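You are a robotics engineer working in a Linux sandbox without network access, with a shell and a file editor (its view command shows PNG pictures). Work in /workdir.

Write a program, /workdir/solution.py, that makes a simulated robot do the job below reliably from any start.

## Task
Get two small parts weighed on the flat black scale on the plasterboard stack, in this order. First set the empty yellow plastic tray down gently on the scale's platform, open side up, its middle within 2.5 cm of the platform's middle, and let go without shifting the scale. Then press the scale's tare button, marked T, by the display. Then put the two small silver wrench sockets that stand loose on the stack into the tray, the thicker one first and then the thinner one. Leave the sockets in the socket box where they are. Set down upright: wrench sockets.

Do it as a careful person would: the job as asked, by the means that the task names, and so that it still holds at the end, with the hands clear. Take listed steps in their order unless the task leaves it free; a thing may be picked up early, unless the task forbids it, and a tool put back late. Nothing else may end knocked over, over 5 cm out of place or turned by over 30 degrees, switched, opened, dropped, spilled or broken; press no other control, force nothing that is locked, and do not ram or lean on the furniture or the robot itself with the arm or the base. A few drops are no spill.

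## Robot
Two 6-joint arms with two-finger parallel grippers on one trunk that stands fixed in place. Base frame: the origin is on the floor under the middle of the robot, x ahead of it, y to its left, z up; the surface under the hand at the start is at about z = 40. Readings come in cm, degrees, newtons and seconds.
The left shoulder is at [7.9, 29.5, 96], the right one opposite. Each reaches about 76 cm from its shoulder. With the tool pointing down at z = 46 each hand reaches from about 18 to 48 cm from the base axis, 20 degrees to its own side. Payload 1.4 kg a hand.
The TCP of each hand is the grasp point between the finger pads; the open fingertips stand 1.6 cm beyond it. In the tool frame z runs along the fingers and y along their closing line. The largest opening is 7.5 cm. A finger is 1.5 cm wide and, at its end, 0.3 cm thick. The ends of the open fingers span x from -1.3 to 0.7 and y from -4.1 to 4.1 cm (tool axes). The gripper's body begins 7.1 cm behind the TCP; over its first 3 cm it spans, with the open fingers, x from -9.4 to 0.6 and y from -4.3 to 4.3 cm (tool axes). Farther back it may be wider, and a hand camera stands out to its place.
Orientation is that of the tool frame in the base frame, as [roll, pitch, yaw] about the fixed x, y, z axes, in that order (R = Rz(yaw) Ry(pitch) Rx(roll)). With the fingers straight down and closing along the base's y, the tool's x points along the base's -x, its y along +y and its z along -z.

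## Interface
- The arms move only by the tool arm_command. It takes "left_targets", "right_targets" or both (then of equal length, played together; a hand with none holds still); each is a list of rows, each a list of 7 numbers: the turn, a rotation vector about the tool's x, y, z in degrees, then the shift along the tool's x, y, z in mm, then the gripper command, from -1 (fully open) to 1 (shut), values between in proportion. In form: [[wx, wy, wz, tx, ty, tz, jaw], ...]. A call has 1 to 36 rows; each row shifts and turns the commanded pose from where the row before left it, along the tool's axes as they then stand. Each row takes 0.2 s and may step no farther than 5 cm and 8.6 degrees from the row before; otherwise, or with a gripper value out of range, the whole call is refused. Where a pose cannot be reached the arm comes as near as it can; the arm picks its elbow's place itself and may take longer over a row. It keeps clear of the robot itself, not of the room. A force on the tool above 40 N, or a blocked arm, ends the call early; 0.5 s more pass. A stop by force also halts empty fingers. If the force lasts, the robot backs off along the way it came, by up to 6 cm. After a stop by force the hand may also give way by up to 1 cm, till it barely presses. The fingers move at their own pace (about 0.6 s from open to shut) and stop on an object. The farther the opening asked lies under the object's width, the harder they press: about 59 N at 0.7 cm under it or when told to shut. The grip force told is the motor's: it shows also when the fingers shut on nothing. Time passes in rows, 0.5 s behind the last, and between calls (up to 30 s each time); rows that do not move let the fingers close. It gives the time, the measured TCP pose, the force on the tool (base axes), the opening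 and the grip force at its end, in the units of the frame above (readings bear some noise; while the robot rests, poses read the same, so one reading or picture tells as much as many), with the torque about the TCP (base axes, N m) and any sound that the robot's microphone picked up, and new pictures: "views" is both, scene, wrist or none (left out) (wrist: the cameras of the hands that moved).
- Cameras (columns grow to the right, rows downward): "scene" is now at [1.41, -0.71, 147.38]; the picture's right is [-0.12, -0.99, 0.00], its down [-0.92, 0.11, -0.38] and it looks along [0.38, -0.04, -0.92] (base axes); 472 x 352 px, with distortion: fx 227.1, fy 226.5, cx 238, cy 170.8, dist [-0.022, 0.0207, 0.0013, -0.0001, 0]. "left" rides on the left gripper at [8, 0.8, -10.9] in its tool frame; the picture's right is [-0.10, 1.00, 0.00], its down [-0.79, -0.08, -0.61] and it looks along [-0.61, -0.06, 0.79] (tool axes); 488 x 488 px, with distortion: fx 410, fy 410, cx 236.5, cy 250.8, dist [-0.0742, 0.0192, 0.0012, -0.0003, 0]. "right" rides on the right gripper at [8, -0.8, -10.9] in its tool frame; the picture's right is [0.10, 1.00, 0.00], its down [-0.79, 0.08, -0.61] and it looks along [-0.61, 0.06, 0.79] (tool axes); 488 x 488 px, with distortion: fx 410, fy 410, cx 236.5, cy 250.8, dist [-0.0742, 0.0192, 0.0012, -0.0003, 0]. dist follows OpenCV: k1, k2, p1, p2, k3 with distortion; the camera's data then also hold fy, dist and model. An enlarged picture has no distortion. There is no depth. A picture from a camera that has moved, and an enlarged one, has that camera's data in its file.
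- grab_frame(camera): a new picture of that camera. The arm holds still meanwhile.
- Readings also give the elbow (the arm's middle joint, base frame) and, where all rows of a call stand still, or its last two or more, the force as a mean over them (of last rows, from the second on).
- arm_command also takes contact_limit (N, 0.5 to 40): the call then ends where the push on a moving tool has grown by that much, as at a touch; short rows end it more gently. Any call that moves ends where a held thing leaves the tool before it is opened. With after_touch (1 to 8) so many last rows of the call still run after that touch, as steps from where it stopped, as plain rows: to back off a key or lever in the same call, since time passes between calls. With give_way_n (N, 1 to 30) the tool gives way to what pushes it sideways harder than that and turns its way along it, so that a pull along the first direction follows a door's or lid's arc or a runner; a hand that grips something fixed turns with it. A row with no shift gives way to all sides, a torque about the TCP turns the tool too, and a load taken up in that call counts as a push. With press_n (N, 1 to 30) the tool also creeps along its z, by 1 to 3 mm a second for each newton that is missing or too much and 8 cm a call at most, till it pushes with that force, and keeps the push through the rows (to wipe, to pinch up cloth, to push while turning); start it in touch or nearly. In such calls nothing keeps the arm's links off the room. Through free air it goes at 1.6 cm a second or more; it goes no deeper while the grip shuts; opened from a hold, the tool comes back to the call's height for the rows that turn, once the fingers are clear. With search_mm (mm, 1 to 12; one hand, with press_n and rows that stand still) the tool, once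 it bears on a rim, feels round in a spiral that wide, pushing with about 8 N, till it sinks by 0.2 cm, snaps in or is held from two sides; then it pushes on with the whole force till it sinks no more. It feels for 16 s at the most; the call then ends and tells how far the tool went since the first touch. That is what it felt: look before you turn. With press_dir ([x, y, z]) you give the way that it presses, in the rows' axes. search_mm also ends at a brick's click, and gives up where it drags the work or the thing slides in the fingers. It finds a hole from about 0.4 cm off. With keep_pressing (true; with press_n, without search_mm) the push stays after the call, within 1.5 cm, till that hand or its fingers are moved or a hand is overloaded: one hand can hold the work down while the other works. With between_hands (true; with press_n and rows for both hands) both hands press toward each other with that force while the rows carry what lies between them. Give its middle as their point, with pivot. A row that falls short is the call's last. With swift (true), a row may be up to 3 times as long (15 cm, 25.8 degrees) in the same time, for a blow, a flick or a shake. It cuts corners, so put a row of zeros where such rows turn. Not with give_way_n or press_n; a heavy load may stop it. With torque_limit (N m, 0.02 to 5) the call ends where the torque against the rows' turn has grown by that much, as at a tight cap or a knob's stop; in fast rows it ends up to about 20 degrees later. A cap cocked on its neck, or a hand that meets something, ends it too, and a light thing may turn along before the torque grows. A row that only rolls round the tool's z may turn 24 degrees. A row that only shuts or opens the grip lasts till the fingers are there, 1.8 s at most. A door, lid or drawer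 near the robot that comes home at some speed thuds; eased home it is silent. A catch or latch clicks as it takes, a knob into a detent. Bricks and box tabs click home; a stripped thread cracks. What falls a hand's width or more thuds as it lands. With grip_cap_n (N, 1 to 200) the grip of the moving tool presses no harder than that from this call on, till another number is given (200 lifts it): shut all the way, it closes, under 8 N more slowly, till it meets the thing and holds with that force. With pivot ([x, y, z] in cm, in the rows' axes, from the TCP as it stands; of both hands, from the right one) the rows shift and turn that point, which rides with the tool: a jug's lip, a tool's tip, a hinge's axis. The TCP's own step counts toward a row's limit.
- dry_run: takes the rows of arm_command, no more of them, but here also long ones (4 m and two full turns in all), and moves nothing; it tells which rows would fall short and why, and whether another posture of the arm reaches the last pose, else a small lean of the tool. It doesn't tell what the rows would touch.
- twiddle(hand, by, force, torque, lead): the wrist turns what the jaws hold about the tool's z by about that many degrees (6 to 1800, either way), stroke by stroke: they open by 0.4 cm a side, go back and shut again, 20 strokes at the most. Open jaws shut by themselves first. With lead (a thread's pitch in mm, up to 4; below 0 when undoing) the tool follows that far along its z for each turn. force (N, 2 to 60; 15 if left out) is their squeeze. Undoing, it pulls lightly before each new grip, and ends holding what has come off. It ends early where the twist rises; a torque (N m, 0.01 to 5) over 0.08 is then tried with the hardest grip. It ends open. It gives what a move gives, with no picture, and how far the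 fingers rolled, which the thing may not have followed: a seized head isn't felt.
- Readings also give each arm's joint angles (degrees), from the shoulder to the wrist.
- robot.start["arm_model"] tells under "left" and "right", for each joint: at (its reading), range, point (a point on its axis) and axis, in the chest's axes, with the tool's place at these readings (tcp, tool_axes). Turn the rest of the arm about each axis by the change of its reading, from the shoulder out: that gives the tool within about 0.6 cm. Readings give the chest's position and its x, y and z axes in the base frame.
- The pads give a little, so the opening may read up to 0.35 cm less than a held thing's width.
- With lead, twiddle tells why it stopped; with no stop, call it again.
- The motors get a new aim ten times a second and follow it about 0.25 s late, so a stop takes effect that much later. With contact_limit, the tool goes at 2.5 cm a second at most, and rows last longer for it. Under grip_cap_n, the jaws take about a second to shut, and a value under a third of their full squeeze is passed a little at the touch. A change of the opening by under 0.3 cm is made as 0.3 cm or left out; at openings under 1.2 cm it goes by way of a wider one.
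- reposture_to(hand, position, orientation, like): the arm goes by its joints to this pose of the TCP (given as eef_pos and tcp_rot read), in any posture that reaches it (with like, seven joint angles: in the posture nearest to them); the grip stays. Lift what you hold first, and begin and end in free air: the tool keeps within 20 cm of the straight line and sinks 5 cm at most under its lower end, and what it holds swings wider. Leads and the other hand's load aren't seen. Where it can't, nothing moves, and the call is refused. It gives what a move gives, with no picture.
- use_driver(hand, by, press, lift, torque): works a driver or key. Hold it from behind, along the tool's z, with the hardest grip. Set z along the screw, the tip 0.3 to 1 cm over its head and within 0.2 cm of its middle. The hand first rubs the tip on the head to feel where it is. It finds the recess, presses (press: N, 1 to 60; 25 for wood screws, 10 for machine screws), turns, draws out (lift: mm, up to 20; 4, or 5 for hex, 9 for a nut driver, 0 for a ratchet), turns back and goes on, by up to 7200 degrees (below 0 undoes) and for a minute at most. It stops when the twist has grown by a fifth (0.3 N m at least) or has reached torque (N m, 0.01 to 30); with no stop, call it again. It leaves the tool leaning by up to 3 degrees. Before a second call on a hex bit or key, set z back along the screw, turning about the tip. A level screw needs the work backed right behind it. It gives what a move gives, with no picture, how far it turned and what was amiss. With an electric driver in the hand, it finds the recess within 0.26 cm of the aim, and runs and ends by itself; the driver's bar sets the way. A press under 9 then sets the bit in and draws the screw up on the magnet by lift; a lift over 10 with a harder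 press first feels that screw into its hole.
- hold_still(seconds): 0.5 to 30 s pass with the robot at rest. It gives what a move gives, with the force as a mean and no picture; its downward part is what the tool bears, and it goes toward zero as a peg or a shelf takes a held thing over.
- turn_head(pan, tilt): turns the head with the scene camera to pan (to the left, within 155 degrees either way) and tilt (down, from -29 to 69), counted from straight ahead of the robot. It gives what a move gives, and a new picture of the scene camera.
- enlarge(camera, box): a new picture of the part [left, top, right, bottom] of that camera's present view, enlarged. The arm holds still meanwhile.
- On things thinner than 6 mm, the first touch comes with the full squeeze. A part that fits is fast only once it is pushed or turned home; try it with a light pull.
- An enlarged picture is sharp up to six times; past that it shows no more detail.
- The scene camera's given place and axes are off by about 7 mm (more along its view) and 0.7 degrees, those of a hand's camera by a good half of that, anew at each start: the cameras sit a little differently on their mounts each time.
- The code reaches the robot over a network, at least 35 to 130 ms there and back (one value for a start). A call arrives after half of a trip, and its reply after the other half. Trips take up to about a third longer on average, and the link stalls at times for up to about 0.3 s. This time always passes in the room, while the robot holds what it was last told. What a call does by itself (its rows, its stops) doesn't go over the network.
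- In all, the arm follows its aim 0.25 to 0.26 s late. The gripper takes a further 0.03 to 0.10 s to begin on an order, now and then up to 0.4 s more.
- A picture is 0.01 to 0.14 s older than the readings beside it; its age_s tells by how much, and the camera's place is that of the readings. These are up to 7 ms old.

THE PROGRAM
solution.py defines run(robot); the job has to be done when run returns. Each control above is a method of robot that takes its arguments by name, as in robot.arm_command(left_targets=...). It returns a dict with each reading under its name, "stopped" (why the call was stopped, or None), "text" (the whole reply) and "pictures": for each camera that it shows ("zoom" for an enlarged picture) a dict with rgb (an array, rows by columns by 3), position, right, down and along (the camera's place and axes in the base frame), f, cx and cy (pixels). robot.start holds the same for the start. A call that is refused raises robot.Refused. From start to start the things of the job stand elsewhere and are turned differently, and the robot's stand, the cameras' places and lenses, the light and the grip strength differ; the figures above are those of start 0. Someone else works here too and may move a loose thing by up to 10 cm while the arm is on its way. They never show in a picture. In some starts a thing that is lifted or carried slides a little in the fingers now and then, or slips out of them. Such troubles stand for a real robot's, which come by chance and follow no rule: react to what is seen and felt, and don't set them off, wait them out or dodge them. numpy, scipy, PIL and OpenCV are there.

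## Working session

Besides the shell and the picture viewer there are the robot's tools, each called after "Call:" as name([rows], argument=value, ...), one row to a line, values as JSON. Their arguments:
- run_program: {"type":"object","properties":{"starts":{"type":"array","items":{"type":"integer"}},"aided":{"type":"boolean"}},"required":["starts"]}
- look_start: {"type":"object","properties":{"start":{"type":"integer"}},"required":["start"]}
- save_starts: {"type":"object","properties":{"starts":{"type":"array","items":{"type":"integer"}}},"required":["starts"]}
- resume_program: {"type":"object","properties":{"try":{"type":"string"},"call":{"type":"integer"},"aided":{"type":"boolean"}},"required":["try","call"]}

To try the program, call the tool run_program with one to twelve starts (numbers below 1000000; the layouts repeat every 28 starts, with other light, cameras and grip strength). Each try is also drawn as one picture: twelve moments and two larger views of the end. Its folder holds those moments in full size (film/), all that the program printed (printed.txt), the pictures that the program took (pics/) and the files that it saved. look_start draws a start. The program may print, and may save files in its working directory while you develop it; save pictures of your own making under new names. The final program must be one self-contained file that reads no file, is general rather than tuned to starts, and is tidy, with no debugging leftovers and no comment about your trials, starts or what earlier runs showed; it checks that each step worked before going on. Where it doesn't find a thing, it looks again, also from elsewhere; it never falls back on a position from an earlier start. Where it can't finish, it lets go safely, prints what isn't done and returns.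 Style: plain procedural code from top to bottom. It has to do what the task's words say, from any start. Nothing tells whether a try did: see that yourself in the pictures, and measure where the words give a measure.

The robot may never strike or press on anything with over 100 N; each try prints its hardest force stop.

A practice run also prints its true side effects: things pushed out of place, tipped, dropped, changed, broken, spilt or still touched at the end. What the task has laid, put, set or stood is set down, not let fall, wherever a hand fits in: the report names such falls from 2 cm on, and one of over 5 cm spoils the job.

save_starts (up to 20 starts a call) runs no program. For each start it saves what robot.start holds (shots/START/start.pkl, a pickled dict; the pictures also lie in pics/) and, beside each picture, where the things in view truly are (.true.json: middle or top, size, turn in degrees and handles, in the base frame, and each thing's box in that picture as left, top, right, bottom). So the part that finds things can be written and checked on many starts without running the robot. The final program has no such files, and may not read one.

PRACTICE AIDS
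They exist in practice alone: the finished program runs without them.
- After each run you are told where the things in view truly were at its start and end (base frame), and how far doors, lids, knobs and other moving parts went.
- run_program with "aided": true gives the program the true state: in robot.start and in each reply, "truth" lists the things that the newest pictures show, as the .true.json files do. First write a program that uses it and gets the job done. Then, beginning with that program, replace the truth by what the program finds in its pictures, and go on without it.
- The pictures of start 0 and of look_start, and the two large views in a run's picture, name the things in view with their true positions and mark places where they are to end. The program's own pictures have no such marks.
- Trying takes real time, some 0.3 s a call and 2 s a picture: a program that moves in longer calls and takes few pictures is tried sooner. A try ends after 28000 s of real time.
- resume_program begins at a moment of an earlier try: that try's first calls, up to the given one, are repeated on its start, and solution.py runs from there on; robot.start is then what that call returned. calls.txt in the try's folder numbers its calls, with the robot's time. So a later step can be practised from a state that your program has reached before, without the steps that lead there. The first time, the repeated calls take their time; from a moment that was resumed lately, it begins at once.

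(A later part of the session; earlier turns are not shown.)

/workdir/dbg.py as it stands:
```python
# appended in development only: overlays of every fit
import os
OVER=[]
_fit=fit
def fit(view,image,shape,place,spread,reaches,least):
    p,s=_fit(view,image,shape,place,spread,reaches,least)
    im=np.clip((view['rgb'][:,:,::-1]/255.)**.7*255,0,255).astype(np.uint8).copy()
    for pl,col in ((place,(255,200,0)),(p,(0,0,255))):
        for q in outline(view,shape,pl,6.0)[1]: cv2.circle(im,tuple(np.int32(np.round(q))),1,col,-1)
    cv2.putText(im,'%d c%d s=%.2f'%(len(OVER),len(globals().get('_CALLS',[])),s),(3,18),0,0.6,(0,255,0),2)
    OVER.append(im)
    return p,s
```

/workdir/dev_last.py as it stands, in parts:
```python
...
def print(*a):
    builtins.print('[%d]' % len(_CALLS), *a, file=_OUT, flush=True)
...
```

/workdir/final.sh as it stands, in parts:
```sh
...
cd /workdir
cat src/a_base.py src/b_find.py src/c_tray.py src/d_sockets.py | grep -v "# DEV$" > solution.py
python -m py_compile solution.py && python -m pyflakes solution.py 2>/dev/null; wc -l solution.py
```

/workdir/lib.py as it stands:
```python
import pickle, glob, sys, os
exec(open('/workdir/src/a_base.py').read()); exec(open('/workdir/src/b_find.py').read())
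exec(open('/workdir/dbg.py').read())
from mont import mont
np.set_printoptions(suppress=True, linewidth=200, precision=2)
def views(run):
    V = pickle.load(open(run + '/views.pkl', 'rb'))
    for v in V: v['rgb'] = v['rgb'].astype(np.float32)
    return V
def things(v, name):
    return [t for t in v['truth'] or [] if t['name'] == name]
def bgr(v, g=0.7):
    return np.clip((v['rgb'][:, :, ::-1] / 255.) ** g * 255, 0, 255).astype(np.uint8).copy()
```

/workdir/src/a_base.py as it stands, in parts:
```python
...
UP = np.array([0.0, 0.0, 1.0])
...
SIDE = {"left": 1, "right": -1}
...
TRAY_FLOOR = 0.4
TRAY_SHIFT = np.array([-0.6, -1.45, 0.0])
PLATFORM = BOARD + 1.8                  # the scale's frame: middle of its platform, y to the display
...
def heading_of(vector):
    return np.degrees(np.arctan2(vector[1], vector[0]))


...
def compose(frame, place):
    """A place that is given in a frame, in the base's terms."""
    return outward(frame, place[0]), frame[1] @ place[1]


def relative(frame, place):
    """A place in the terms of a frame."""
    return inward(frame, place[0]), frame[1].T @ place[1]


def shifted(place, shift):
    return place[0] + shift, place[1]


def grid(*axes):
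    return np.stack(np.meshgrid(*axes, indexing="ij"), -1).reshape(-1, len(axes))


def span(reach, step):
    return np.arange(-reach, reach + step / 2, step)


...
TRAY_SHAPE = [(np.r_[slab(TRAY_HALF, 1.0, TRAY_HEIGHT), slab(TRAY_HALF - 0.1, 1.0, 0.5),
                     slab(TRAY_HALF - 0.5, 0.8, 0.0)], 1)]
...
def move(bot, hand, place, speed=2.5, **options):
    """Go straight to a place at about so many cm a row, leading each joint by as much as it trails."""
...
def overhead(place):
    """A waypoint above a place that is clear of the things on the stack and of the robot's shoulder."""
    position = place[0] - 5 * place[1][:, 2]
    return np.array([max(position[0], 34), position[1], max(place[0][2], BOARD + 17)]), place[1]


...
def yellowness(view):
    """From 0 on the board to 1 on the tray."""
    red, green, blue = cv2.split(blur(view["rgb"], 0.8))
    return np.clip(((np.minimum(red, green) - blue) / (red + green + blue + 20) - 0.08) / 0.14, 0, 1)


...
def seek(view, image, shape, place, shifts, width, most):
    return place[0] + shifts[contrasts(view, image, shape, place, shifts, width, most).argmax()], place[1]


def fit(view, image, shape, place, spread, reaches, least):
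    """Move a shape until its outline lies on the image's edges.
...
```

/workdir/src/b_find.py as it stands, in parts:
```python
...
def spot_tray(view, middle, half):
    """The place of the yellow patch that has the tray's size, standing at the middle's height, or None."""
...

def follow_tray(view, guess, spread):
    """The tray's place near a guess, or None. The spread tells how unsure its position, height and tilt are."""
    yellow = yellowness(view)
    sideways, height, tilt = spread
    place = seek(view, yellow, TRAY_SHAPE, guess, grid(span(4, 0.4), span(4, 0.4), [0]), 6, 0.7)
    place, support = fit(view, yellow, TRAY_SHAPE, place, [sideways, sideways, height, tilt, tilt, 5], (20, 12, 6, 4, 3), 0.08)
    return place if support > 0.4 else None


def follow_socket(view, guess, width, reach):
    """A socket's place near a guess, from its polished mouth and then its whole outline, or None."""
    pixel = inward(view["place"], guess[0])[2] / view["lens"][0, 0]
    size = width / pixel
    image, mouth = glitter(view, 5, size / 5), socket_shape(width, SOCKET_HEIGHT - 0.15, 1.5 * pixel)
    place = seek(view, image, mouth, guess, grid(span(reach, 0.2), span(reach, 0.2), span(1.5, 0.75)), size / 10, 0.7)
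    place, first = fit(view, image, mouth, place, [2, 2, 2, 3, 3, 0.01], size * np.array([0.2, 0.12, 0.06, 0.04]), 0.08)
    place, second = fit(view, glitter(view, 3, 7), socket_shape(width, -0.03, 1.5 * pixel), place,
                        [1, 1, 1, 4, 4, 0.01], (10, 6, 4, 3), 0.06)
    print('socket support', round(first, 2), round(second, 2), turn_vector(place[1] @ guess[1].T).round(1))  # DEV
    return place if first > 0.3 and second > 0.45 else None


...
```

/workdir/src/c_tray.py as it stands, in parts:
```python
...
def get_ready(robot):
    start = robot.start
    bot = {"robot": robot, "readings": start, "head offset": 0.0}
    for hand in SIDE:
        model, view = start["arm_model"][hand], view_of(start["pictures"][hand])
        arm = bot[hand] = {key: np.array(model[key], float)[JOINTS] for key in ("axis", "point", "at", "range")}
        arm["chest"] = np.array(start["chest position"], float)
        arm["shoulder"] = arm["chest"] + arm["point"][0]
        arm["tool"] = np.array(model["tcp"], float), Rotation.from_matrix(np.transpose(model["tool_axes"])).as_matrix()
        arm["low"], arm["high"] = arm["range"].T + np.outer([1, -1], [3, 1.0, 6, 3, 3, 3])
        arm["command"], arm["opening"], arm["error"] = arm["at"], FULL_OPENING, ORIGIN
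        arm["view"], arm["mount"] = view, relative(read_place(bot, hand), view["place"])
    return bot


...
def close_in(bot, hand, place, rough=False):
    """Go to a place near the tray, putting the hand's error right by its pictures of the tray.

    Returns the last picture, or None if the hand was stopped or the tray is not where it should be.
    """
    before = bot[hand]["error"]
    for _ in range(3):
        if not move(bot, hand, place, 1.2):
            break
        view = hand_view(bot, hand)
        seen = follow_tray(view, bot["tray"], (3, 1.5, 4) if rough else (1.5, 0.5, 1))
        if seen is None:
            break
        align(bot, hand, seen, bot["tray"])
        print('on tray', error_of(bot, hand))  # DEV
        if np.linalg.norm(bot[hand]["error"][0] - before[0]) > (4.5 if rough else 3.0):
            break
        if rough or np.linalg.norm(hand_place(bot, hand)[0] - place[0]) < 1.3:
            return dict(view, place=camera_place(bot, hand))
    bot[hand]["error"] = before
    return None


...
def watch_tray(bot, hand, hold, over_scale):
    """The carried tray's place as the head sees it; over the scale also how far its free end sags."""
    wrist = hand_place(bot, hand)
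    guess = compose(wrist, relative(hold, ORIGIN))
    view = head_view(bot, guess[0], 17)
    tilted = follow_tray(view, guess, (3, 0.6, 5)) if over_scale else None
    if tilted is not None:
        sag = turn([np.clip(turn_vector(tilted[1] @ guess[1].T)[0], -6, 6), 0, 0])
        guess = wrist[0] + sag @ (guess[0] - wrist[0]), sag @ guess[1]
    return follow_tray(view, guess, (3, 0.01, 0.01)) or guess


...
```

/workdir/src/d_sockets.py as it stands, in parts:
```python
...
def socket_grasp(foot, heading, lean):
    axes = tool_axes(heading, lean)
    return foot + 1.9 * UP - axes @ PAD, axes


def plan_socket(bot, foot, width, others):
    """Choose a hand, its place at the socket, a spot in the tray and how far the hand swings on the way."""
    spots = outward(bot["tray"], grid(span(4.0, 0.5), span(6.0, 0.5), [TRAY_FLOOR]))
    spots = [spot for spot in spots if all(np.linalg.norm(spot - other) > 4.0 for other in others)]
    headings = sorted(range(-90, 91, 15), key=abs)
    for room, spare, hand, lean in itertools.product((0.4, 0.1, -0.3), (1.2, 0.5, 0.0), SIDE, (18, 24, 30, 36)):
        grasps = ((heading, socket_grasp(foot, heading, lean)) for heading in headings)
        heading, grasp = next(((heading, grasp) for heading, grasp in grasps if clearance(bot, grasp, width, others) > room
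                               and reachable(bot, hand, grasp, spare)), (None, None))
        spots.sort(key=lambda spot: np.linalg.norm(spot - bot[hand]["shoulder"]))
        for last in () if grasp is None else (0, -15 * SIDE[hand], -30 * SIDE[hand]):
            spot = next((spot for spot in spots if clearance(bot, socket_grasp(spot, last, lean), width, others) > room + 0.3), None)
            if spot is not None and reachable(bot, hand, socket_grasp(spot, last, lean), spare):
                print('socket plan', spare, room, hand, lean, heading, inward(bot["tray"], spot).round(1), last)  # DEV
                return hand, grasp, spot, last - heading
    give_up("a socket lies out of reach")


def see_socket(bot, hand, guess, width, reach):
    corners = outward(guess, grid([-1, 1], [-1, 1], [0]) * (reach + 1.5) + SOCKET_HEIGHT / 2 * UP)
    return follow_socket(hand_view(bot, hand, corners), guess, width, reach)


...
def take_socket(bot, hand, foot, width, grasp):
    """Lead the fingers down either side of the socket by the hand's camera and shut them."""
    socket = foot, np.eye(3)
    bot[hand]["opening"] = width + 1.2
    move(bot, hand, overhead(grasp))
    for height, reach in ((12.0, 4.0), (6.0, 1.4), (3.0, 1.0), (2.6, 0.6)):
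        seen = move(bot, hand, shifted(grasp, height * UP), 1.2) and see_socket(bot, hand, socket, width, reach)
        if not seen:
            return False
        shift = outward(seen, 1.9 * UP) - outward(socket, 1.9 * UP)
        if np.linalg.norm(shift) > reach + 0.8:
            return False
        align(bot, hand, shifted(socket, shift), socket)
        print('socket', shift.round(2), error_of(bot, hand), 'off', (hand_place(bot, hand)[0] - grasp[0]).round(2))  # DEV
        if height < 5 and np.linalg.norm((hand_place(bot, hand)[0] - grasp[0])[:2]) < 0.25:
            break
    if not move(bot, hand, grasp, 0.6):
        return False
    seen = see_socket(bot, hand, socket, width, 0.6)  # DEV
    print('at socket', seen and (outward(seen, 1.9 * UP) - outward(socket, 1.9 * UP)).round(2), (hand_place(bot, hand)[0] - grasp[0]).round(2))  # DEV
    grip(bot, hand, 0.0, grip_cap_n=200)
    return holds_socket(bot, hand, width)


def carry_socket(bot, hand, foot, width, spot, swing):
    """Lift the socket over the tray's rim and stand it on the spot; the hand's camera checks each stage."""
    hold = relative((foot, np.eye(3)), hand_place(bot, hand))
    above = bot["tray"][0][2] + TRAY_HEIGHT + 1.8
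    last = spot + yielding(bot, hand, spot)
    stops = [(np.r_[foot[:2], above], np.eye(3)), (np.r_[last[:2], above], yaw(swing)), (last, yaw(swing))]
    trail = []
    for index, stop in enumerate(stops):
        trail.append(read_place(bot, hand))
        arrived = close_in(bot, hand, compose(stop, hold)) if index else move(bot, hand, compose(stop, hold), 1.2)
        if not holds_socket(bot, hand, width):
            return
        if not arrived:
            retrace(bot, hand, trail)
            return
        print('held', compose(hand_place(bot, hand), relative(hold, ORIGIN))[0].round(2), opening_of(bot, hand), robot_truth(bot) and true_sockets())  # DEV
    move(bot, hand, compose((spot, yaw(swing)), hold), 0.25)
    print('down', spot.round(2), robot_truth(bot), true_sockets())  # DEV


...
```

```bash
cd /workdir && python - <<'E'
def sub(f,a,b):
    s=open(f).read(); assert s.count(a)==1,(f,a,s.count(a)); open(f,'w').write(s.replace(a,b))
def cut(f,a,b,new):
    s=open(f).read(); i=s.index(a); j=s.index(b,i) if b else len(s); open(f,'w').write(s[:i]+new+s[j:])
B,C,D,A='src/b_find.py','src/c_tray.py','src/d_sockets.py','src/a_base.py'
cut(B,'def follow_tray','def follow_socket','''def follow_tray(view, guess, spread, least):
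    """The tray's place near a guess, or None. The spread tells how unsure its position, height and tilt are."""
    yellow = yellowness(view)
    sideways, height, tilt = spread
    sought = seek(view, yellow, TRAY_SHAPE, guess, grid(span(4, 0.4), span(4, 0.4), [0]), 6, 0.7)
    fits = [fit(view, yellow, TRAY_SHAPE, place, [sideways, sideways, height, tilt, tilt, 5], wide + (20, 12, 6, 4, 3), 0.08)
            for place, wide in itertools.product((guess, sought), ((), (50, 35)))]
    best = max(support for _, support in fits)
    print('tray support', np.round([support for _, support in fits], 2))  # DEV
    return next(place for place, support in fits if support > best - 0.03) if best > least else None


''')
sub(C,"(3, 1.5, 4) if rough else (1.5, 0.5, 1))","(3, 1.5, 4) if rough else (1.5, 0.5, 1), 0.6)")
sub(C,"(3, 0.6, 5))","(3, 0.6, 5), 0.4)")
sub(C,"(3, 0.01, 0.01))","(3, 0.01, 0.01), 0.4)")
sub(A,"TRAY_SHIFT = np.array([-0.6, -1.45, 0.0])","TRAY_SHIFT = np.array([-0.9, -1.45, 0.0])  # toward the robot and away from the button")
sub(C,"[3, 1.0, 6, 3, 3, 3])\n","[3, 1.0, 24, 3, 3, 3])\n")
sub(D,"(1.2, 0.5, 0.0), SIDE","(2.2, 1.2, 0.5, 0.0), SIDE")
sub(D,"close_in(bot, hand, compose(stop, hold)) if index else","close_in(bot, hand, compose(stop, hold)) if index == 1 else")
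sub(D,'''    move(bot, hand, overhead(grasp))
    for height, reach in ((12.0, 4.0), (6.0, 1.4), (3.0, 1.0), (2.6, 0.6)):
        seen = move(bot, hand, shifted(grasp, height * UP), 1.2) and see_socket(bot, hand, socket, width, reach)
''','''    upright = socket_grasp(foot, heading_of(grasp[1][:, 2]), 18)
    stops = [shifted(upright, -13 * upright[1][:, 2])] + [shifted(grasp, height * UP) for height in (6.0, 3.0, 2.6)]
    move(bot, hand, overhead(upright))
    for stop, reach in zip(stops, (4.0, 2.0, 1.0, 0.6)):
        seen = move(bot, hand, stop, 1.2) and see_socket(bot, hand, socket, width, reach)
''')
sub(D,"if height < 5 and np","if reach < 1.5 and np")
E
grep -n 'arm\["low"\]' src/*.py; cat > t_rough.py <<'E'
from lib import *
import lib
S=[]
lib.print=lambda *a:S.append(a[1])
lib.fit=lib._fit
rows=[]
import time
for d in sorted(glob.glob('runs/01[89]_start*')):
    V=views(d); head=None; prev=None
    for v in V:
        if v['cam']=='scene':
            if np.ndim(v['half'])==0 and v['half'] in (15,17):
                t=[t for t in things(v,'tees tray') if 'centre' in t]
                if t and t[0]['foot_top_z'][0] in (40.0,41.8) and np.linalg.norm(np.array(t[0]['centre'][:2])-v['middle'][:2])<6:
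                    head=spot_tray(v,np.r_[v['middle'][:2],t[0]['foot_top_z'][0]],(18,22)) or head
                    prev=None
        elif v['points'] is None and head is not None and v['tool'][0][2]<54 and v['call']>12:
            first=prev is None and (v['opening']<0.1 or v['opening']>7); prev=1
            t0=time.process_time(); p=lib.follow_tray(v,head,(3,1.5,4) if first else (1.5,.5,1),0.0); dt=time.process_time()-t0
            rows.append((max(S[-1]),d[5:],v['call'],first,round(v['opening'],1),S[-1],(compose(head,relative(p,v['tool']))[0]-v['tool'][0]).round(1),round(dt,2)))
rows.sort(key=lambda r:r[0])
for r in rows[:12]: print(*r[1:])
print(len(rows),'big');
for r in rows:
    if not r[3] and np.linalg.norm(r[6])>1.3: print(*r[1:])
E
python t_rough.py
```

```text
src/a_base.py:157:        slopes = slopes * ~((angles <= arm["low"]) & (push < 0) | (angles >= arm["high"]) & (push > 0))
src/a_base.py:159:        angles = np.clip(angles + step / max(1, np.abs(step).max() / 25), arm["low"], arm["high"])
src/c_tray.py:14:        arm["low"], arm["high"] = arm["range"].T + np.outer([1, -1], [3, 1.0, 24, 3, 3, 3])
018_start41 18 False 7.5 [0.29 0.33 0.34 0.32] [-0.8 -0.7 -0. ] 0.04
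019_start46 69 False 2.4 [0.73 0.69 0.71 0.73] [ 0.1  0.2 -0.2] 0.04
019_start53 75 False 2.5 [0.76 0.77 0.76 0.76] [1.  0.1 0. ] 0.04
018_start15 72 False 2.5 [0.75 0.74 0.79 0.79] [ 0.9  0.5 -0.1] 0.04
019_start49 20 False 7.5 [0.78 0.79 0.59 0.79] [-0.2  0.1  0. ] 0.04
019_start52 94 False 2.4 [0.78 0.79 0.77 0.77] [-0.2  0.4 -0.1] 0.04
019_start49 18 False 7.5 [0.82 0.81 0.78 0.8 ] [-0.   0.2 -0.1] 0.04
018_start43 77 False 2.4 [0.83 0.82 0.83 0.82] [-0.5 -0.   0.5] 0.04
018_start15 75 False 2.5 [0.82 0.84 0.82 0.84] [-0.1  0.   0.2] 0.04
018_start43 105 False 2.2 [0.78 0.78 0.84 0.73] [-0.3  0.1  0.1] 0.04
018_start26 72 False 2.4 [0.8  0.78 0.79 0.85] [ 1.2  1.4 -0.3] 0.04
018_start26 75 False 2.4 [0.85 0.8  0.85 0.8 ] [-0.2  0.   0.2] 0.04
223 big
018_start26 72 False 2.4 [0.8  0.78 0.79 0.85] [ 1.2  1.4 -0.3] 0.04
018_start43 74 False 2.4 [0.88 0.81 0.88 0.79] [ 0.8  1.2 -0.2] 0.04
018_start46 81 False 0.0 [0.9  0.9  0.89 0.9 ] [-1.3 -0.2  1.3] 0.04
018_start46 63 False 0.0 [0.91 0.88 0.91 0.9 ] [-1.1 -0.2  1.1] 0.04
018_start41 109 False 2.2 [0.91 0.92 0.89 0.9 ] [ 0.5  1.7 -0. ] 0.05
018_start44 100 False 2.2 [0.9  0.92 0.91 0.91] [ 0.3  1.3 -0. ] 0.04
018_start46 45 False 0.0 [0.93 0.92 0.92 0.92] [-1.2 -0.2  1.1] 0.04
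018_start46 72 False 0.0 [0.93 0.92 0.93 0.91] [-1.3 -0.2  1.1] 0.04
018_start40 104 False 2.2 [0.91 0.9  0.93 0.94] [-0.   2.2 -0. ] 0.05
018_start46 54 False 0.0 [0.94 0.94 0.94 0.94] [-2.1 -0.2  1.3] 0.04
019_start52 42 False 7.5 [0.68 0.95 0.68 0.94] [-3.6 -0.2  2.5] 0.04
018_start26 100 False 2.1 [0.94 0.97 0.95 0.95] [0.6 1.7 0.1] 0.04
018_start21 100 False 2.1 [0.76 0.98 0.98 0.98] [ 0.5  2.1 -0.1] 0.05
018_start15 102 False 2.1 [0.99 0.96 0.94 0.94] [ 0.   1.4 -0.2] 0.04
018_start45 109 False 2.1 [0.98 0.98 0.99 0.98] [-0.2  1.3 -0. ] 0.05
019_start49 99 False 2.1 [0.62 0.98 0.99 0.98] [0.5 2.2 0. ] 0.04
018_start25 18 False 7.5 [0.34 0.98 0.53 1.  ] [ 4.2 -0.5  0.8] 0.04
018_start45 18 False 7.5 [0.   0.46 0.49 1.  ] [6.  1.6 0.3] 0.04
019_start52 18 False 7.5 [0.5 1.  1.  1. ] [3.5 0.2 1. ] 0.04
019_start52 29 False 7.5 [0.49 1.   1.   1.  ] [3.5 0.2 0.9] 0.04
019_start52 40 False 7.5 [0.66 1.   0.65 1.  ] [-3.8 -0.   2.8] 0.04
019_start53 103 False 2.2 [1. 1. 1. 1.] [ 0.3  1.8 -0.1] 0.04
```

```bash
cd /workdir && ls && wc -l src/*.py && cat build.sh final.sh && cat src/a_base.py
```

```text
__pycache__
an1.py
an2.py
an3.py
an4.py
an5.py
an6.py
an7.py
an8.py
brief.sh
build.sh
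dbg.py
dev_last.py
dev_tail.py
final.sh
geo.py
kin.py
lib.py
lib0.py
mm.py
mont.py
pics
runs
shots
show.sh
sock_data.py
solution.py
src
start0
summ.py
t_cal.py
t_err.py
t_find.py
t_head.py
t_head2.py
t_held.py
t_lag.py
t_mount.py
t_moved.py
t_panel.py
t_reach.py
t_rough.py
t_show.py
t_sing.py
t_slide.py
t_sock.py
t_tilt.py
t_track.py
t_tray.py
t_truth.py
t_warm.py
tab.py
tab.txt
tips.pkl
v
  457 src/a_base.py
  187 src/b_find.py
  219 src/c_tray.py
  150 src/d_sockets.py
   21 src/x_body.py
   29 src/x_collect.py
   14 src/x_lag.py
   30 src/x_tray.py
 1107 total
#!/bin/bash
cd /workdir
cat "$@" dbg.py dev_tail.py > solution.py
python -m py_compile solution.py
#!/bin/bash
cd /workdir
cat src/a_base.py src/b_find.py src/c_tray.py src/d_sockets.py | grep -v "# DEV$" > solution.py
python -m py_compile solution.py && python -m pyflakes solution.py 2>/dev/null; wc -l solution.py
"""Set the yellow tray on the scale, press tare, then stand the two loose sockets in the tray.

Lengths are in cm and angles in degrees. A "place" is a pair (position, rotation matrix) in the
base frame. The head camera finds the things; a hand's own camera guides the last centimetres,
because the arm's readings are only roughly true. Things are measured by fitting the outlines of
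simple shapes to the pictures.
"""
import itertools

import cv2
import numpy as np
from scipy.spatial.transform import Rotation

UP = np.array([0.0, 0.0, 1.0])
BOARD = 40.0                            # height of the stack's top
ORIGIN = np.zeros(3), np.eye(3)
SIDE = {"left": 1, "right": -1}
JOINTS = [0, 1, 3, 4, 5, 6]             # the entries of the joint readings that move
BACKLASH = np.array([0.2, 0.7, 0.3, 0.35, 0.25, 0.2])   # how far each joint trails its command

TRAY_HALF = np.array([7.0, 10.0])       # the tray's frame: middle of its underside, y lengthwise
TRAY_HEIGHT = 4.5
TRAY_FLOOR = 0.4
TRAY_SHIFT = np.array([-0.9, -1.45, 0.0])  # toward the robot and away from the button
PLATFORM = BOARD + 1.8                  # the scale's frame: middle of its platform, y to the display
SCALE_MIDDLE = np.array([0.0, 1.8])
SCALE_HALF = np.array([8.5, 11.0])
DISPLAY = np.array([0.0, 10.4, 0.0])
DISPLAY_HALF = np.array([3.0, 1.2])
BUTTON = np.array([-5.4, 10.4, 0.3])
SOCKET_HEIGHT = 2.6
SOCKET_WIDTHS = (2.6, 2.3)

FULL_OPENING = 7.5
FINGERTIP = np.array([0.6, 0.0, 1.65])  # in the tool frame: the corner that is lowest when the tool leans
PAD = np.array([-0.2, 0.0, 0.6])        # the point between the pads that goes on a socket's axis
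# The outline of a finger as its camera sees it: (x, distance from the pad's face, z) in the tool frame.
FINGER = np.array([[0.6, 1.1, -1.9], [0.6, 0.7, -0.9], [0.6, 0.55, 0.0], [0.6, 0.27, 1.62],
                   [0.6, 0.0, 1.68], [-0.55, 0.0, 1.62], [-1.2, 0.0, 1.25], [-1.95, 0.0, 0.25]])


class Stuck(Exception):
    """A step that could not be done."""


def give_up(reason):
    raise Stuck(reason)


# ---------------------------------------------------------------- geometry

def turn(vector):
    return cv2.Rodrigues(np.radians(np.asarray(vector, float)))[0]


def turn_vector(rotation):
    return Rotation.from_matrix(rotation).as_rotvec(degrees=True)


def yaw(angle):
    return turn([0, 0, angle])


def heading_of(vector):
    return np.degrees(np.arctan2(vector[1], vector[0]))


def tool_axes(heading, lean, sideways=0.0):
    """Fingers down, leaning toward the heading and to its left; the camera trails behind."""
    return yaw(heading) @ turn([sideways, 0, 0]) @ turn([0, -lean, 0]) @ np.diag([-1.0, 1.0, -1.0])


def outward(place, points):
    return np.asarray(points, float) @ place[1].T + place[0]


def inward(place, points):
    return (np.asarray(points, float) - place[0]) @ place[1]


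def compose(frame, place):
    """A place that is given in a frame, in the base's terms."""
    return outward(frame, place[0]), frame[1] @ place[1]


def relative(frame, place):
    """A place in the terms of a frame."""
    return inward(frame, place[0]), frame[1].T @ place[1]


def shifted(place, shift):
    return place[0] + shift, place[1]


def grid(*axes):
    return np.stack(np.meshgrid(*axes, indexing="ij"), -1).reshape(-1, len(axes))


def span(reach, step):
    return np.arange(-reach, reach + step / 2, step)


def slab(half, radius, z, middle=(0.0, 0.0)):
    """Points round a level rectangle with rounded corners."""
    angles = np.radians(np.linspace(0, 90, 9))
    inner = np.asarray(half, float) - radius
    arc = inner + radius * np.c_[np.cos(angles), np.sin(angles)]
    steps = np.linspace(0, 1, 6, endpoint=False)
    quarter = np.r_[arc, np.c_[np.full(6, half[0]), steps * inner[1]], np.c_[steps * inner[0], np.full(6, half[1])]]
    points = np.concatenate([quarter * signs for signs in itertools.product((1, -1), repeat=2)])
    return np.c_[points + middle[:2], np.full(len(points), z)]


def disc(width, z):
    return slab((width / 2, width / 2), width / 2, z)


# A shape is a list of convex parts: (points, 1 if the part is brighter than what is round it, else -1).
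# Outlines more than 0.5 below a shape's origin are left out: shadows and reflections blur them.
TRAY_SHAPE = [(np.r_[slab(TRAY_HALF, 1.0, TRAY_HEIGHT), slab(TRAY_HALF - 0.1, 1.0, 0.5),
                     slab(TRAY_HALF - 0.5, 0.8, 0.0)], 1)]
PANEL_SHAPE = [(slab(DISPLAY_HALF, 0.0, 0.0, DISPLAY), 1),
               (slab((0.38, 0.09), 0.0, BUTTON[2], BUTTON + [0, -0.38, 0]), 1),
               (slab((0.1, 0.46), 0.0, BUTTON[2], BUTTON), 1)]
SCALE_SHAPE = PANEL_SHAPE + [(np.r_[slab(SCALE_HALF - 0.13, 1.8, -0.1, SCALE_MIDDLE),
                                    slab(SCALE_HALF - 0.2, 1.8, -1.6, SCALE_MIDDLE)], -1)]


def socket_shape(width, lowest, margin):
    """A socket from that height up, grown by a margin, in a frame at the middle of its foot."""
    return [(np.r_[disc(width + 2 * margin, lowest - margin), disc(width + 2 * margin, SOCKET_HEIGHT - 0.12),
                   disc(width - 0.2, SOCKET_HEIGHT + margin)], 1)]


# ---------------------------------------------------------------- arms

def forward(arm, angles):
    """The tool's place at these joint angles, and how it shifts and turns with each of them."""
    frame, spins, pivots = (arm["chest"], np.eye(3)), [], []
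    for axis, point, change in zip(arm["axis"], arm["point"], angles - arm["at"]):
        spins.append(frame[1] @ axis)
        pivots.append(outward(frame, point))
        turned = frame[1] @ turn(axis * change)
        frame = pivots[-1] - turned @ point, turned
    place = compose(frame, arm["tool"])
    return place, np.r_[np.cross(spins, place[0] - np.array(pivots)).T, 15 * np.transpose(spins)]


def solve(arm, place, angles):
    """Joint angles, near the given ones, that bring the tool as near as can be to a place; and the miss in cm."""
    for _ in range(25):
        (position, rotation), slopes = forward(arm, angles)
        miss = np.r_[place[0] - position, 15 * cv2.Rodrigues(place[1] @ rotation.T)[0].ravel()]
        if np.linalg.norm(miss) < 0.01:
            break
        push = slopes.T @ miss
        slopes = slopes * ~((angles <= arm["low"]) & (push < 0) | (angles >= arm["high"]) & (push > 0))
        step = np.degrees(np.linalg.solve(slopes.T @ slopes + 0.3 * np.eye(6), slopes.T @ miss))
        angles = np.clip(angles + step / max(1, np.abs(step).max() / 25), arm["low"], arm["high"])
    return angles, np.linalg.norm(miss)


def read_place(bot, hand):
    readings = bot["readings"]
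    return (np.array(readings[hand + "_eef_pos"], float),
            Rotation.from_euler("xyz", readings[hand + "_tcp_rot"], degrees=True).as_matrix())


def read_angles(bot, hand):
    return solve(bot[hand], read_place(bot, hand), np.array(bot["readings"][hand + "_joint angles"])[JOINTS])[0]


def hand_place(bot, hand):
    """The tool's place as read, put right by the error that the cameras have found."""
    return compose(read_place(bot, hand), bot[hand]["error"])


def align(bot, hand, seen, known):
    """Learn a hand's error from a thing that, going by the hand, is at seen, while it is known to be elsewhere."""
    bot[hand]["error"] = relative(read_place(bot, hand), compose(known, relative(seen, hand_place(bot, hand))))


def as_read(bot, hand, place):
    return compose(place, relative(bot[hand]["error"], ORIGIN))


def reachable(bot, hand, place, spare):
    """Whether the hand can take this place, and also one that lies so much farther off."""
    position, rotation = as_read(bot, hand, place)
    away = position - bot[hand]["shoulder"]
    farther = position + spare * away / np.linalg.norm(away)
    return all(solve(bot[hand], (point, rotation), bot[hand]["at"])[1] < 0.05 for point in (farther, position))


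def opening_of(bot, hand):
    return bot["readings"][hand + "_grip_width"]


def play(bot, hand, rows, **options):
    """Run rows of six numbers with the present opening; tell whether they ran to their end."""
    arm = bot[hand]
    rows = [[float(value) for value in row] + [1 - 2 * arm["opening"] / FULL_OPENING] for row in rows]
    for first in range(0, len(rows), 36):
        bot["readings"] = bot["robot"].arm_command(**{hand + "_targets": rows[first:first + 36]}, **options)
        if bot["readings"]["stopped"]:
            arm["command"] = read_angles(bot, hand)
            return False
    angles = read_angles(bot, hand)
    arm["command"] = angles + np.clip(arm["command"] - angles, -BACKLASH, BACKLASH)
    return True


def move(bot, hand, place, speed=2.5, **options):
    """Go straight to a place at about so many cm a row, leading each joint by as much as it trails."""
    arm, start, angles = bot[hand], read_place(bot, hand), read_angles(bot, hand)
    shift, spin = relative(start, as_read(bot, hand, place))
    spin = turn_vector(spin)
    count = int(np.ceil(max(np.linalg.norm(shift) / speed, np.linalg.norm(spin) / min(2.5 * speed, 5.0), 2)))
    shares = (1 - np.cos(np.linspace(0, np.pi, count + 1))) / 2
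    rows, commanded = [], forward(arm, arm["command"])[0]
    for share, stride in zip(shares[1:], np.diff(shares)):
        before, angles = angles, solve(arm, compose(start, (share * shift, turn(share * spin))), angles)[0]
        arm["command"] = angles + BACKLASH * np.clip((angles - before) / stride / 0.12, -1, 1)
        last, commanded = commanded, forward(arm, arm["command"])[0]
        step = relative(last, commanded)
        row = np.r_[turn_vector(step[1]), 10 * step[0]]
        parts = int(max(np.linalg.norm(row[:3]) / 8.5, np.linalg.norm(row[3:]) / 49)) + 1
        rows += [row / parts] * parts
    return play(bot, hand, rows, **options)


def nudge(bot, hand, shift, speed=1.0, **options):
    position, rotation = hand_place(bot, hand)
    return move(bot, hand, (position + shift, rotation), speed, **options)


def grip(bot, hand, opening, **options):
    bot[hand]["opening"] = float(np.clip(opening, 0, FULL_OPENING))
    play(bot, hand, np.zeros((2, 6)), **options)
    return opening_of(bot, hand)


def press_down(bot, hand, force, rows=5):
    """Let the hand creep straight down until it bears on something with about that force."""
    direction = read_place(bot, hand)[1].T @ -UP
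    play(bot, hand, np.zeros((rows, 6)), press_n=force, press_dir=[float(value) for value in direction])


def yielding(bot, hand, point):
    """The way that the hand gives for each cm that it is pushed up. A thing set down along it is not dragged."""
    away = point - bot[hand]["shoulder"]
    return np.r_[-away[2] * away[:2] / (away[:2] @ away[:2]), 1.0]


def retrace(bot, hand, trail):
    """Carry a thing back through the places that the hand has read on its way."""
    bot[hand]["error"] = ORIGIN
    for place in trail[::-1]:
        move(bot, hand, place, 0.8)


def overhead(place):
    """A waypoint above a place that is clear of the things on the stack and of the robot's shoulder."""
    position = place[0] - 5 * place[1][:, 2]
    return np.array([max(position[0], 34), position[1], max(place[0][2], BOARD + 17)]), place[1]


def park(bot, hand):
    """Rise clear of everything and wait at the side, out of the head camera's way."""
    if hand_place(bot, hand)[0][2] < BOARD + 16:
        move(bot, hand, overhead(hand_place(bot, hand)), 2.0)
    move(bot, hand, (np.array([30, 45 * SIDE[hand], BOARD + 32]), tool_axes(0, 0)), 3.0)


# ---------------------------------------------------------------- pictures

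def view_of(picture):
    """A picture without distortion, with its camera's place and lens."""
    lens = np.array([[picture["f"], 0, picture["cx"]], [0, picture.get("fy", picture["f"]), picture["cy"]], [0, 0, 1.0]])
    rgb = np.ascontiguousarray(picture["rgb"])
    if "dist" in picture:
        rgb = cv2.undistort(rgb, lens, np.array(picture["dist"], float))
    rotation = Rotation.from_matrix(np.transpose([picture["right"], picture["down"], picture["along"]])).as_matrix()
    return {"rgb": rgb.astype(np.float32), "lens": lens, "place": (np.array(picture["position"], float), rotation)}


def project(view, points):
    seen = inward(view["place"], points)
    return seen[..., :2] / np.maximum(seen[..., 2:], 0.1) * np.diag(view["lens"])[:2] + view["lens"][:2, 2]


def sample(image, pixels):
    flat = pixels.reshape(-1, 2).astype(np.float32)
    padded = np.resize(flat, (len(flat) // 1000 + 1, 1000, 2))
    values = cv2.remap(image, padded, None, cv2.INTER_LINEAR, borderMode=cv2.BORDER_REPLICATE)
    return values.reshape(-1, *image.shape[2:])[:len(flat)].reshape(pixels.shape[:-1] + image.shape[2:])


def box_round(view, points):
    """The box of the picture's own proportions that holds these points, for an enlargement."""
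    size = np.array(view["rgb"].shape[1::-1])
    pixels = project(view, points)
    half = size / 2 * np.clip((np.ptp(pixels, axis=0) / size).max(), 1 / 6, 1)
    middle = np.clip((pixels.min(0) + pixels.max(0)) / 2, half, size - half)
    return [int(value) for value in np.r_[middle - half, middle + half]]


def head_view(bot, middle, half):
    """An enlarged picture from the head of the square round a point."""
    box = box_round(bot["scene"], middle + np.c_[grid([-1, 1], [-1, 1]) * half, np.zeros(4)])
    view = view_of(bot["robot"].enlarge(camera="scene", box=box)["pictures"]["zoom"])
    return dict(view, place=compose(view["place"], (bot["head offset"] * UP, np.eye(3))))


def camera_place(bot, hand):
    return compose(hand_place(bot, hand), bot[hand]["mount"])


def hand_view(bot, hand, points=None):
    """A picture from a hand, enlarged round the points if any are given, with the fingers masked."""
    if points is None:
        view = view_of(bot["robot"].grab_frame(camera=hand)["pictures"][hand])
    else:
        box = box_round(dict(bot[hand]["view"], place=camera_place(bot, hand)), points)
        view = view_of(bot["robot"].enlarge(camera=hand, box=box)["pictures"]["zoom"])
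    view["place"] = camera_place(bot, hand)
    view["hidden"] = np.zeros(view["rgb"].shape[:2], np.uint8)
    bulk = np.r_[FINGER, [[0.6, 2.9, -5.5], [0.6, 0.0, -5.5], [-8.0, 0.0, -7.0], [-8.0, 2.9, -7.0]]]
    for side in (1, -1):
        corners = (bulk + [0, opening_of(bot, hand) / 2, 0]) * [1, side, 1]
        pixels = project(view, outward(hand_place(bot, hand), corners)).astype(np.int32)
        cv2.fillConvexPoly(view["hidden"], cv2.convexHull(pixels), 1)
    view["hidden"] = cv2.dilate(view["hidden"], np.ones((13, 13), np.uint8))
    return view


def top_view(view, image, middle, half, step):
    """The image as seen from straight above at the middle's height, and the point under each pixel."""
    xs, ys = span(half[0], step), span(half[1], step)
    points = (middle + grid(xs, ys, [0.0])).reshape(len(xs), len(ys), 3)
    return sample(image, project(view, points)), points


def blur(image, width):
    return cv2.GaussianBlur(image, (0, 0), width)


def lightness(view):
    return blur(np.log(view["rgb"].mean(2) + 12), 0.8)


def yellowness(view):
    """From 0 on the board to 1 on the tray."""
    red, green, blue = cv2.split(blur(view["rgb"], 0.8))
    return np.clip(((np.minimum(red, green) - blue) / (red + green + blue + 20) - 0.08) / 0.14, 0, 1)


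def glitter(view, level, gap):
    """From 0 on plain surfaces to 1 on edges so many times sharper than the grain, with gaps between them filled."""
    slopes = np.gradient(blur(lightness(view), 0.5))
    sharp = np.minimum(np.hypot(*slopes), np.hypot(*[slope - blur(slope, 4) for slope in slopes]))
    edges = np.clip(sharp / (level * max(0.004, float(np.median(sharp)))) - 0.5, 0, 1)
    brush = cv2.getStructuringElement(cv2.MORPH_ELLIPSE, (int(gap) | 1, int(gap) | 1))
    return blur(cv2.morphologyEx(edges, cv2.MORPH_CLOSE, brush), 0.8)


def outline(view, shape, place, spacing=4.0):
    """Visible points on the outlines of a shape's parts: in its frame, as pixels, and the way to the darker side."""
    found = []
    for corners, sign in shape:
        corners = corners[inward(view["place"], outward(place, corners))[:, 2] > 2]
        if len(corners) < 3:
            continue
        pixels = project(view, outward(place, corners))
        ring = cv2.convexHull(pixels.astype(np.float32), returnPoints=False)[:, 0]
        edges = pixels[np.roll(ring, -1)] - pixels[ring]
        lengths = np.linalg.norm(edges, axis=1) + 1e-9
        marks = np.arange(0, lengths.sum(), max(spacing, lengths.sum() / 1500))
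        index = np.searchsorted(np.cumsum(lengths), marks, side="right")
        share = ((np.cumsum(lengths)[index] - marks) / lengths[index])[:, None]
        points = share * corners[ring[index]] + (1 - share) * corners[np.roll(ring, -1)[index]]
        found.append(np.c_[points, sign * edges[index, ::-1] * [1, -1] / lengths[index, None]])
    found = np.concatenate(found) if found else np.zeros((0, 5))
    pixels = project(view, outward(place, found[:, :3]))
    keep = ((pixels > 6) & (pixels < np.array(view["rgb"].shape[1::-1]) - 7)).all(1) & (found[:, 2] > -0.5)
    if "hidden" in view:
        keep &= sample(view["hidden"], pixels) == 0
    return found[keep, :3], pixels[keep], found[keep, 3:]


def contrasts(view, image, shape, place, shifts, width, most):
    """For each shift of the shape, how well its outline parts bright from dark, from -1 to 1."""
    points, _, normals = outline(view, shape, place)
    if len(points) < 10:
        return np.zeros(len(shifts))
    every = len(points) // 80 + 1
    pixels = project(view, outward(place, points[::every]) + shifts[:, None])
    across = width * normals[::every]
    return np.clip((sample(image, pixels - across) - sample(image, pixels + across)) / most, -1, 1).mean(1)


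def seek(view, image, shape, place, shifts, width, most):
    return place[0] + shifts[contrasts(view, image, shape, place, shifts, width, most).argmax()], place[1]


def fit(view, image, shape, place, spread, reaches, least):
    """Move a shape until its outline lies on the image's edges.

    The spread tells how far it may shift along and turn about each base axis. The edges are
    sought within the given reaches (pixels), one after the other, and must be as steep as least.
    Returns the new place and the share of the visible outline that lies on an edge.
    """
    def moved(change):
        return place[0] + change[:3] * spread[:3], turn(change[3:] * spread[3:]) @ place[1]

    spread, change, support = np.array(spread, float), np.zeros(6), 0.0
    for reach in reaches:
        points, pixels, normals = outline(view, shape, moved(change))
        if len(points) < 12:
            return moved(change), 0.0
        steps = span(reach, 0.5)
        slopes = -2 * np.gradient(sample(image, pixels[:, None] + steps[:, None] * normals[:, None]), axis=1)
        slopes = cv2.blur(slopes, (3, 1))
        edges = pixels + steps[(slopes * (1 - 0.4 * (steps / reach) ** 2)).argmax(1), None] * normals
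        steep = slopes.max(1) > least

        def misses(trial):
            return ((project(view, outward(moved(trial), points)) - edges) * normals).sum(1)

        for _ in range(4):
            miss = misses(change)
            gains = np.transpose([(misses(change + 1e-3 * unit) - miss) / 1e-3 for unit in np.eye(6)])
            weights = steep / (1 + (miss / (0.3 * reach)) ** 2) / 9
            change = change - np.linalg.solve(gains.T * weights @ gains + np.eye(6), gains.T @ (weights * miss) + change)
        support = float(np.mean(steep & (np.abs(misses(change)) < 2.0)))
    return moved(change), support


def calibrate_mount(bot, hand, views):
    """Find where a hand's camera truly sits from the open fingers, which stay put in its pictures."""
    lights = [lightness(view) for view in views]
    line = np.concatenate([np.linspace(a, b, 6, endpoint=False) for a, b in zip(FINGER, FINGER[1:])])
    view = dict(views[0], place=bot[hand]["mount"])
    shift, worst = np.zeros(3), 0.0
    for reach, step in ((1.2, 0.1), (0.12, 0.02)):
        shifts = shift + grid(*[span(reach, step)] * 3)
        scores = []
        for side in (1, -1):
            points = (line + [0, FULL_OPENING / 2, 0]) * [1, side, 1]
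            along = np.gradient(project(view, points), axis=0)
            across = 1.5 * side * along[:, ::-1] * [-1, 1] / np.linalg.norm(along, axis=1, keepdims=True)
            pixels = project(view, points - shifts[:, None])
            steps = [np.tanh((sample(light, pixels + across) - sample(light, pixels - across)) / 0.6) for light in lights]
            scores.append(np.max(np.mean(steps, axis=2), axis=0))
        best = np.argmax(scores[0] + scores[1] - 0.01 * (shifts ** 2).sum(1))
        shift, worst = shifts[best], min(scores[0][best], scores[1][best])
    return shift, worst
```

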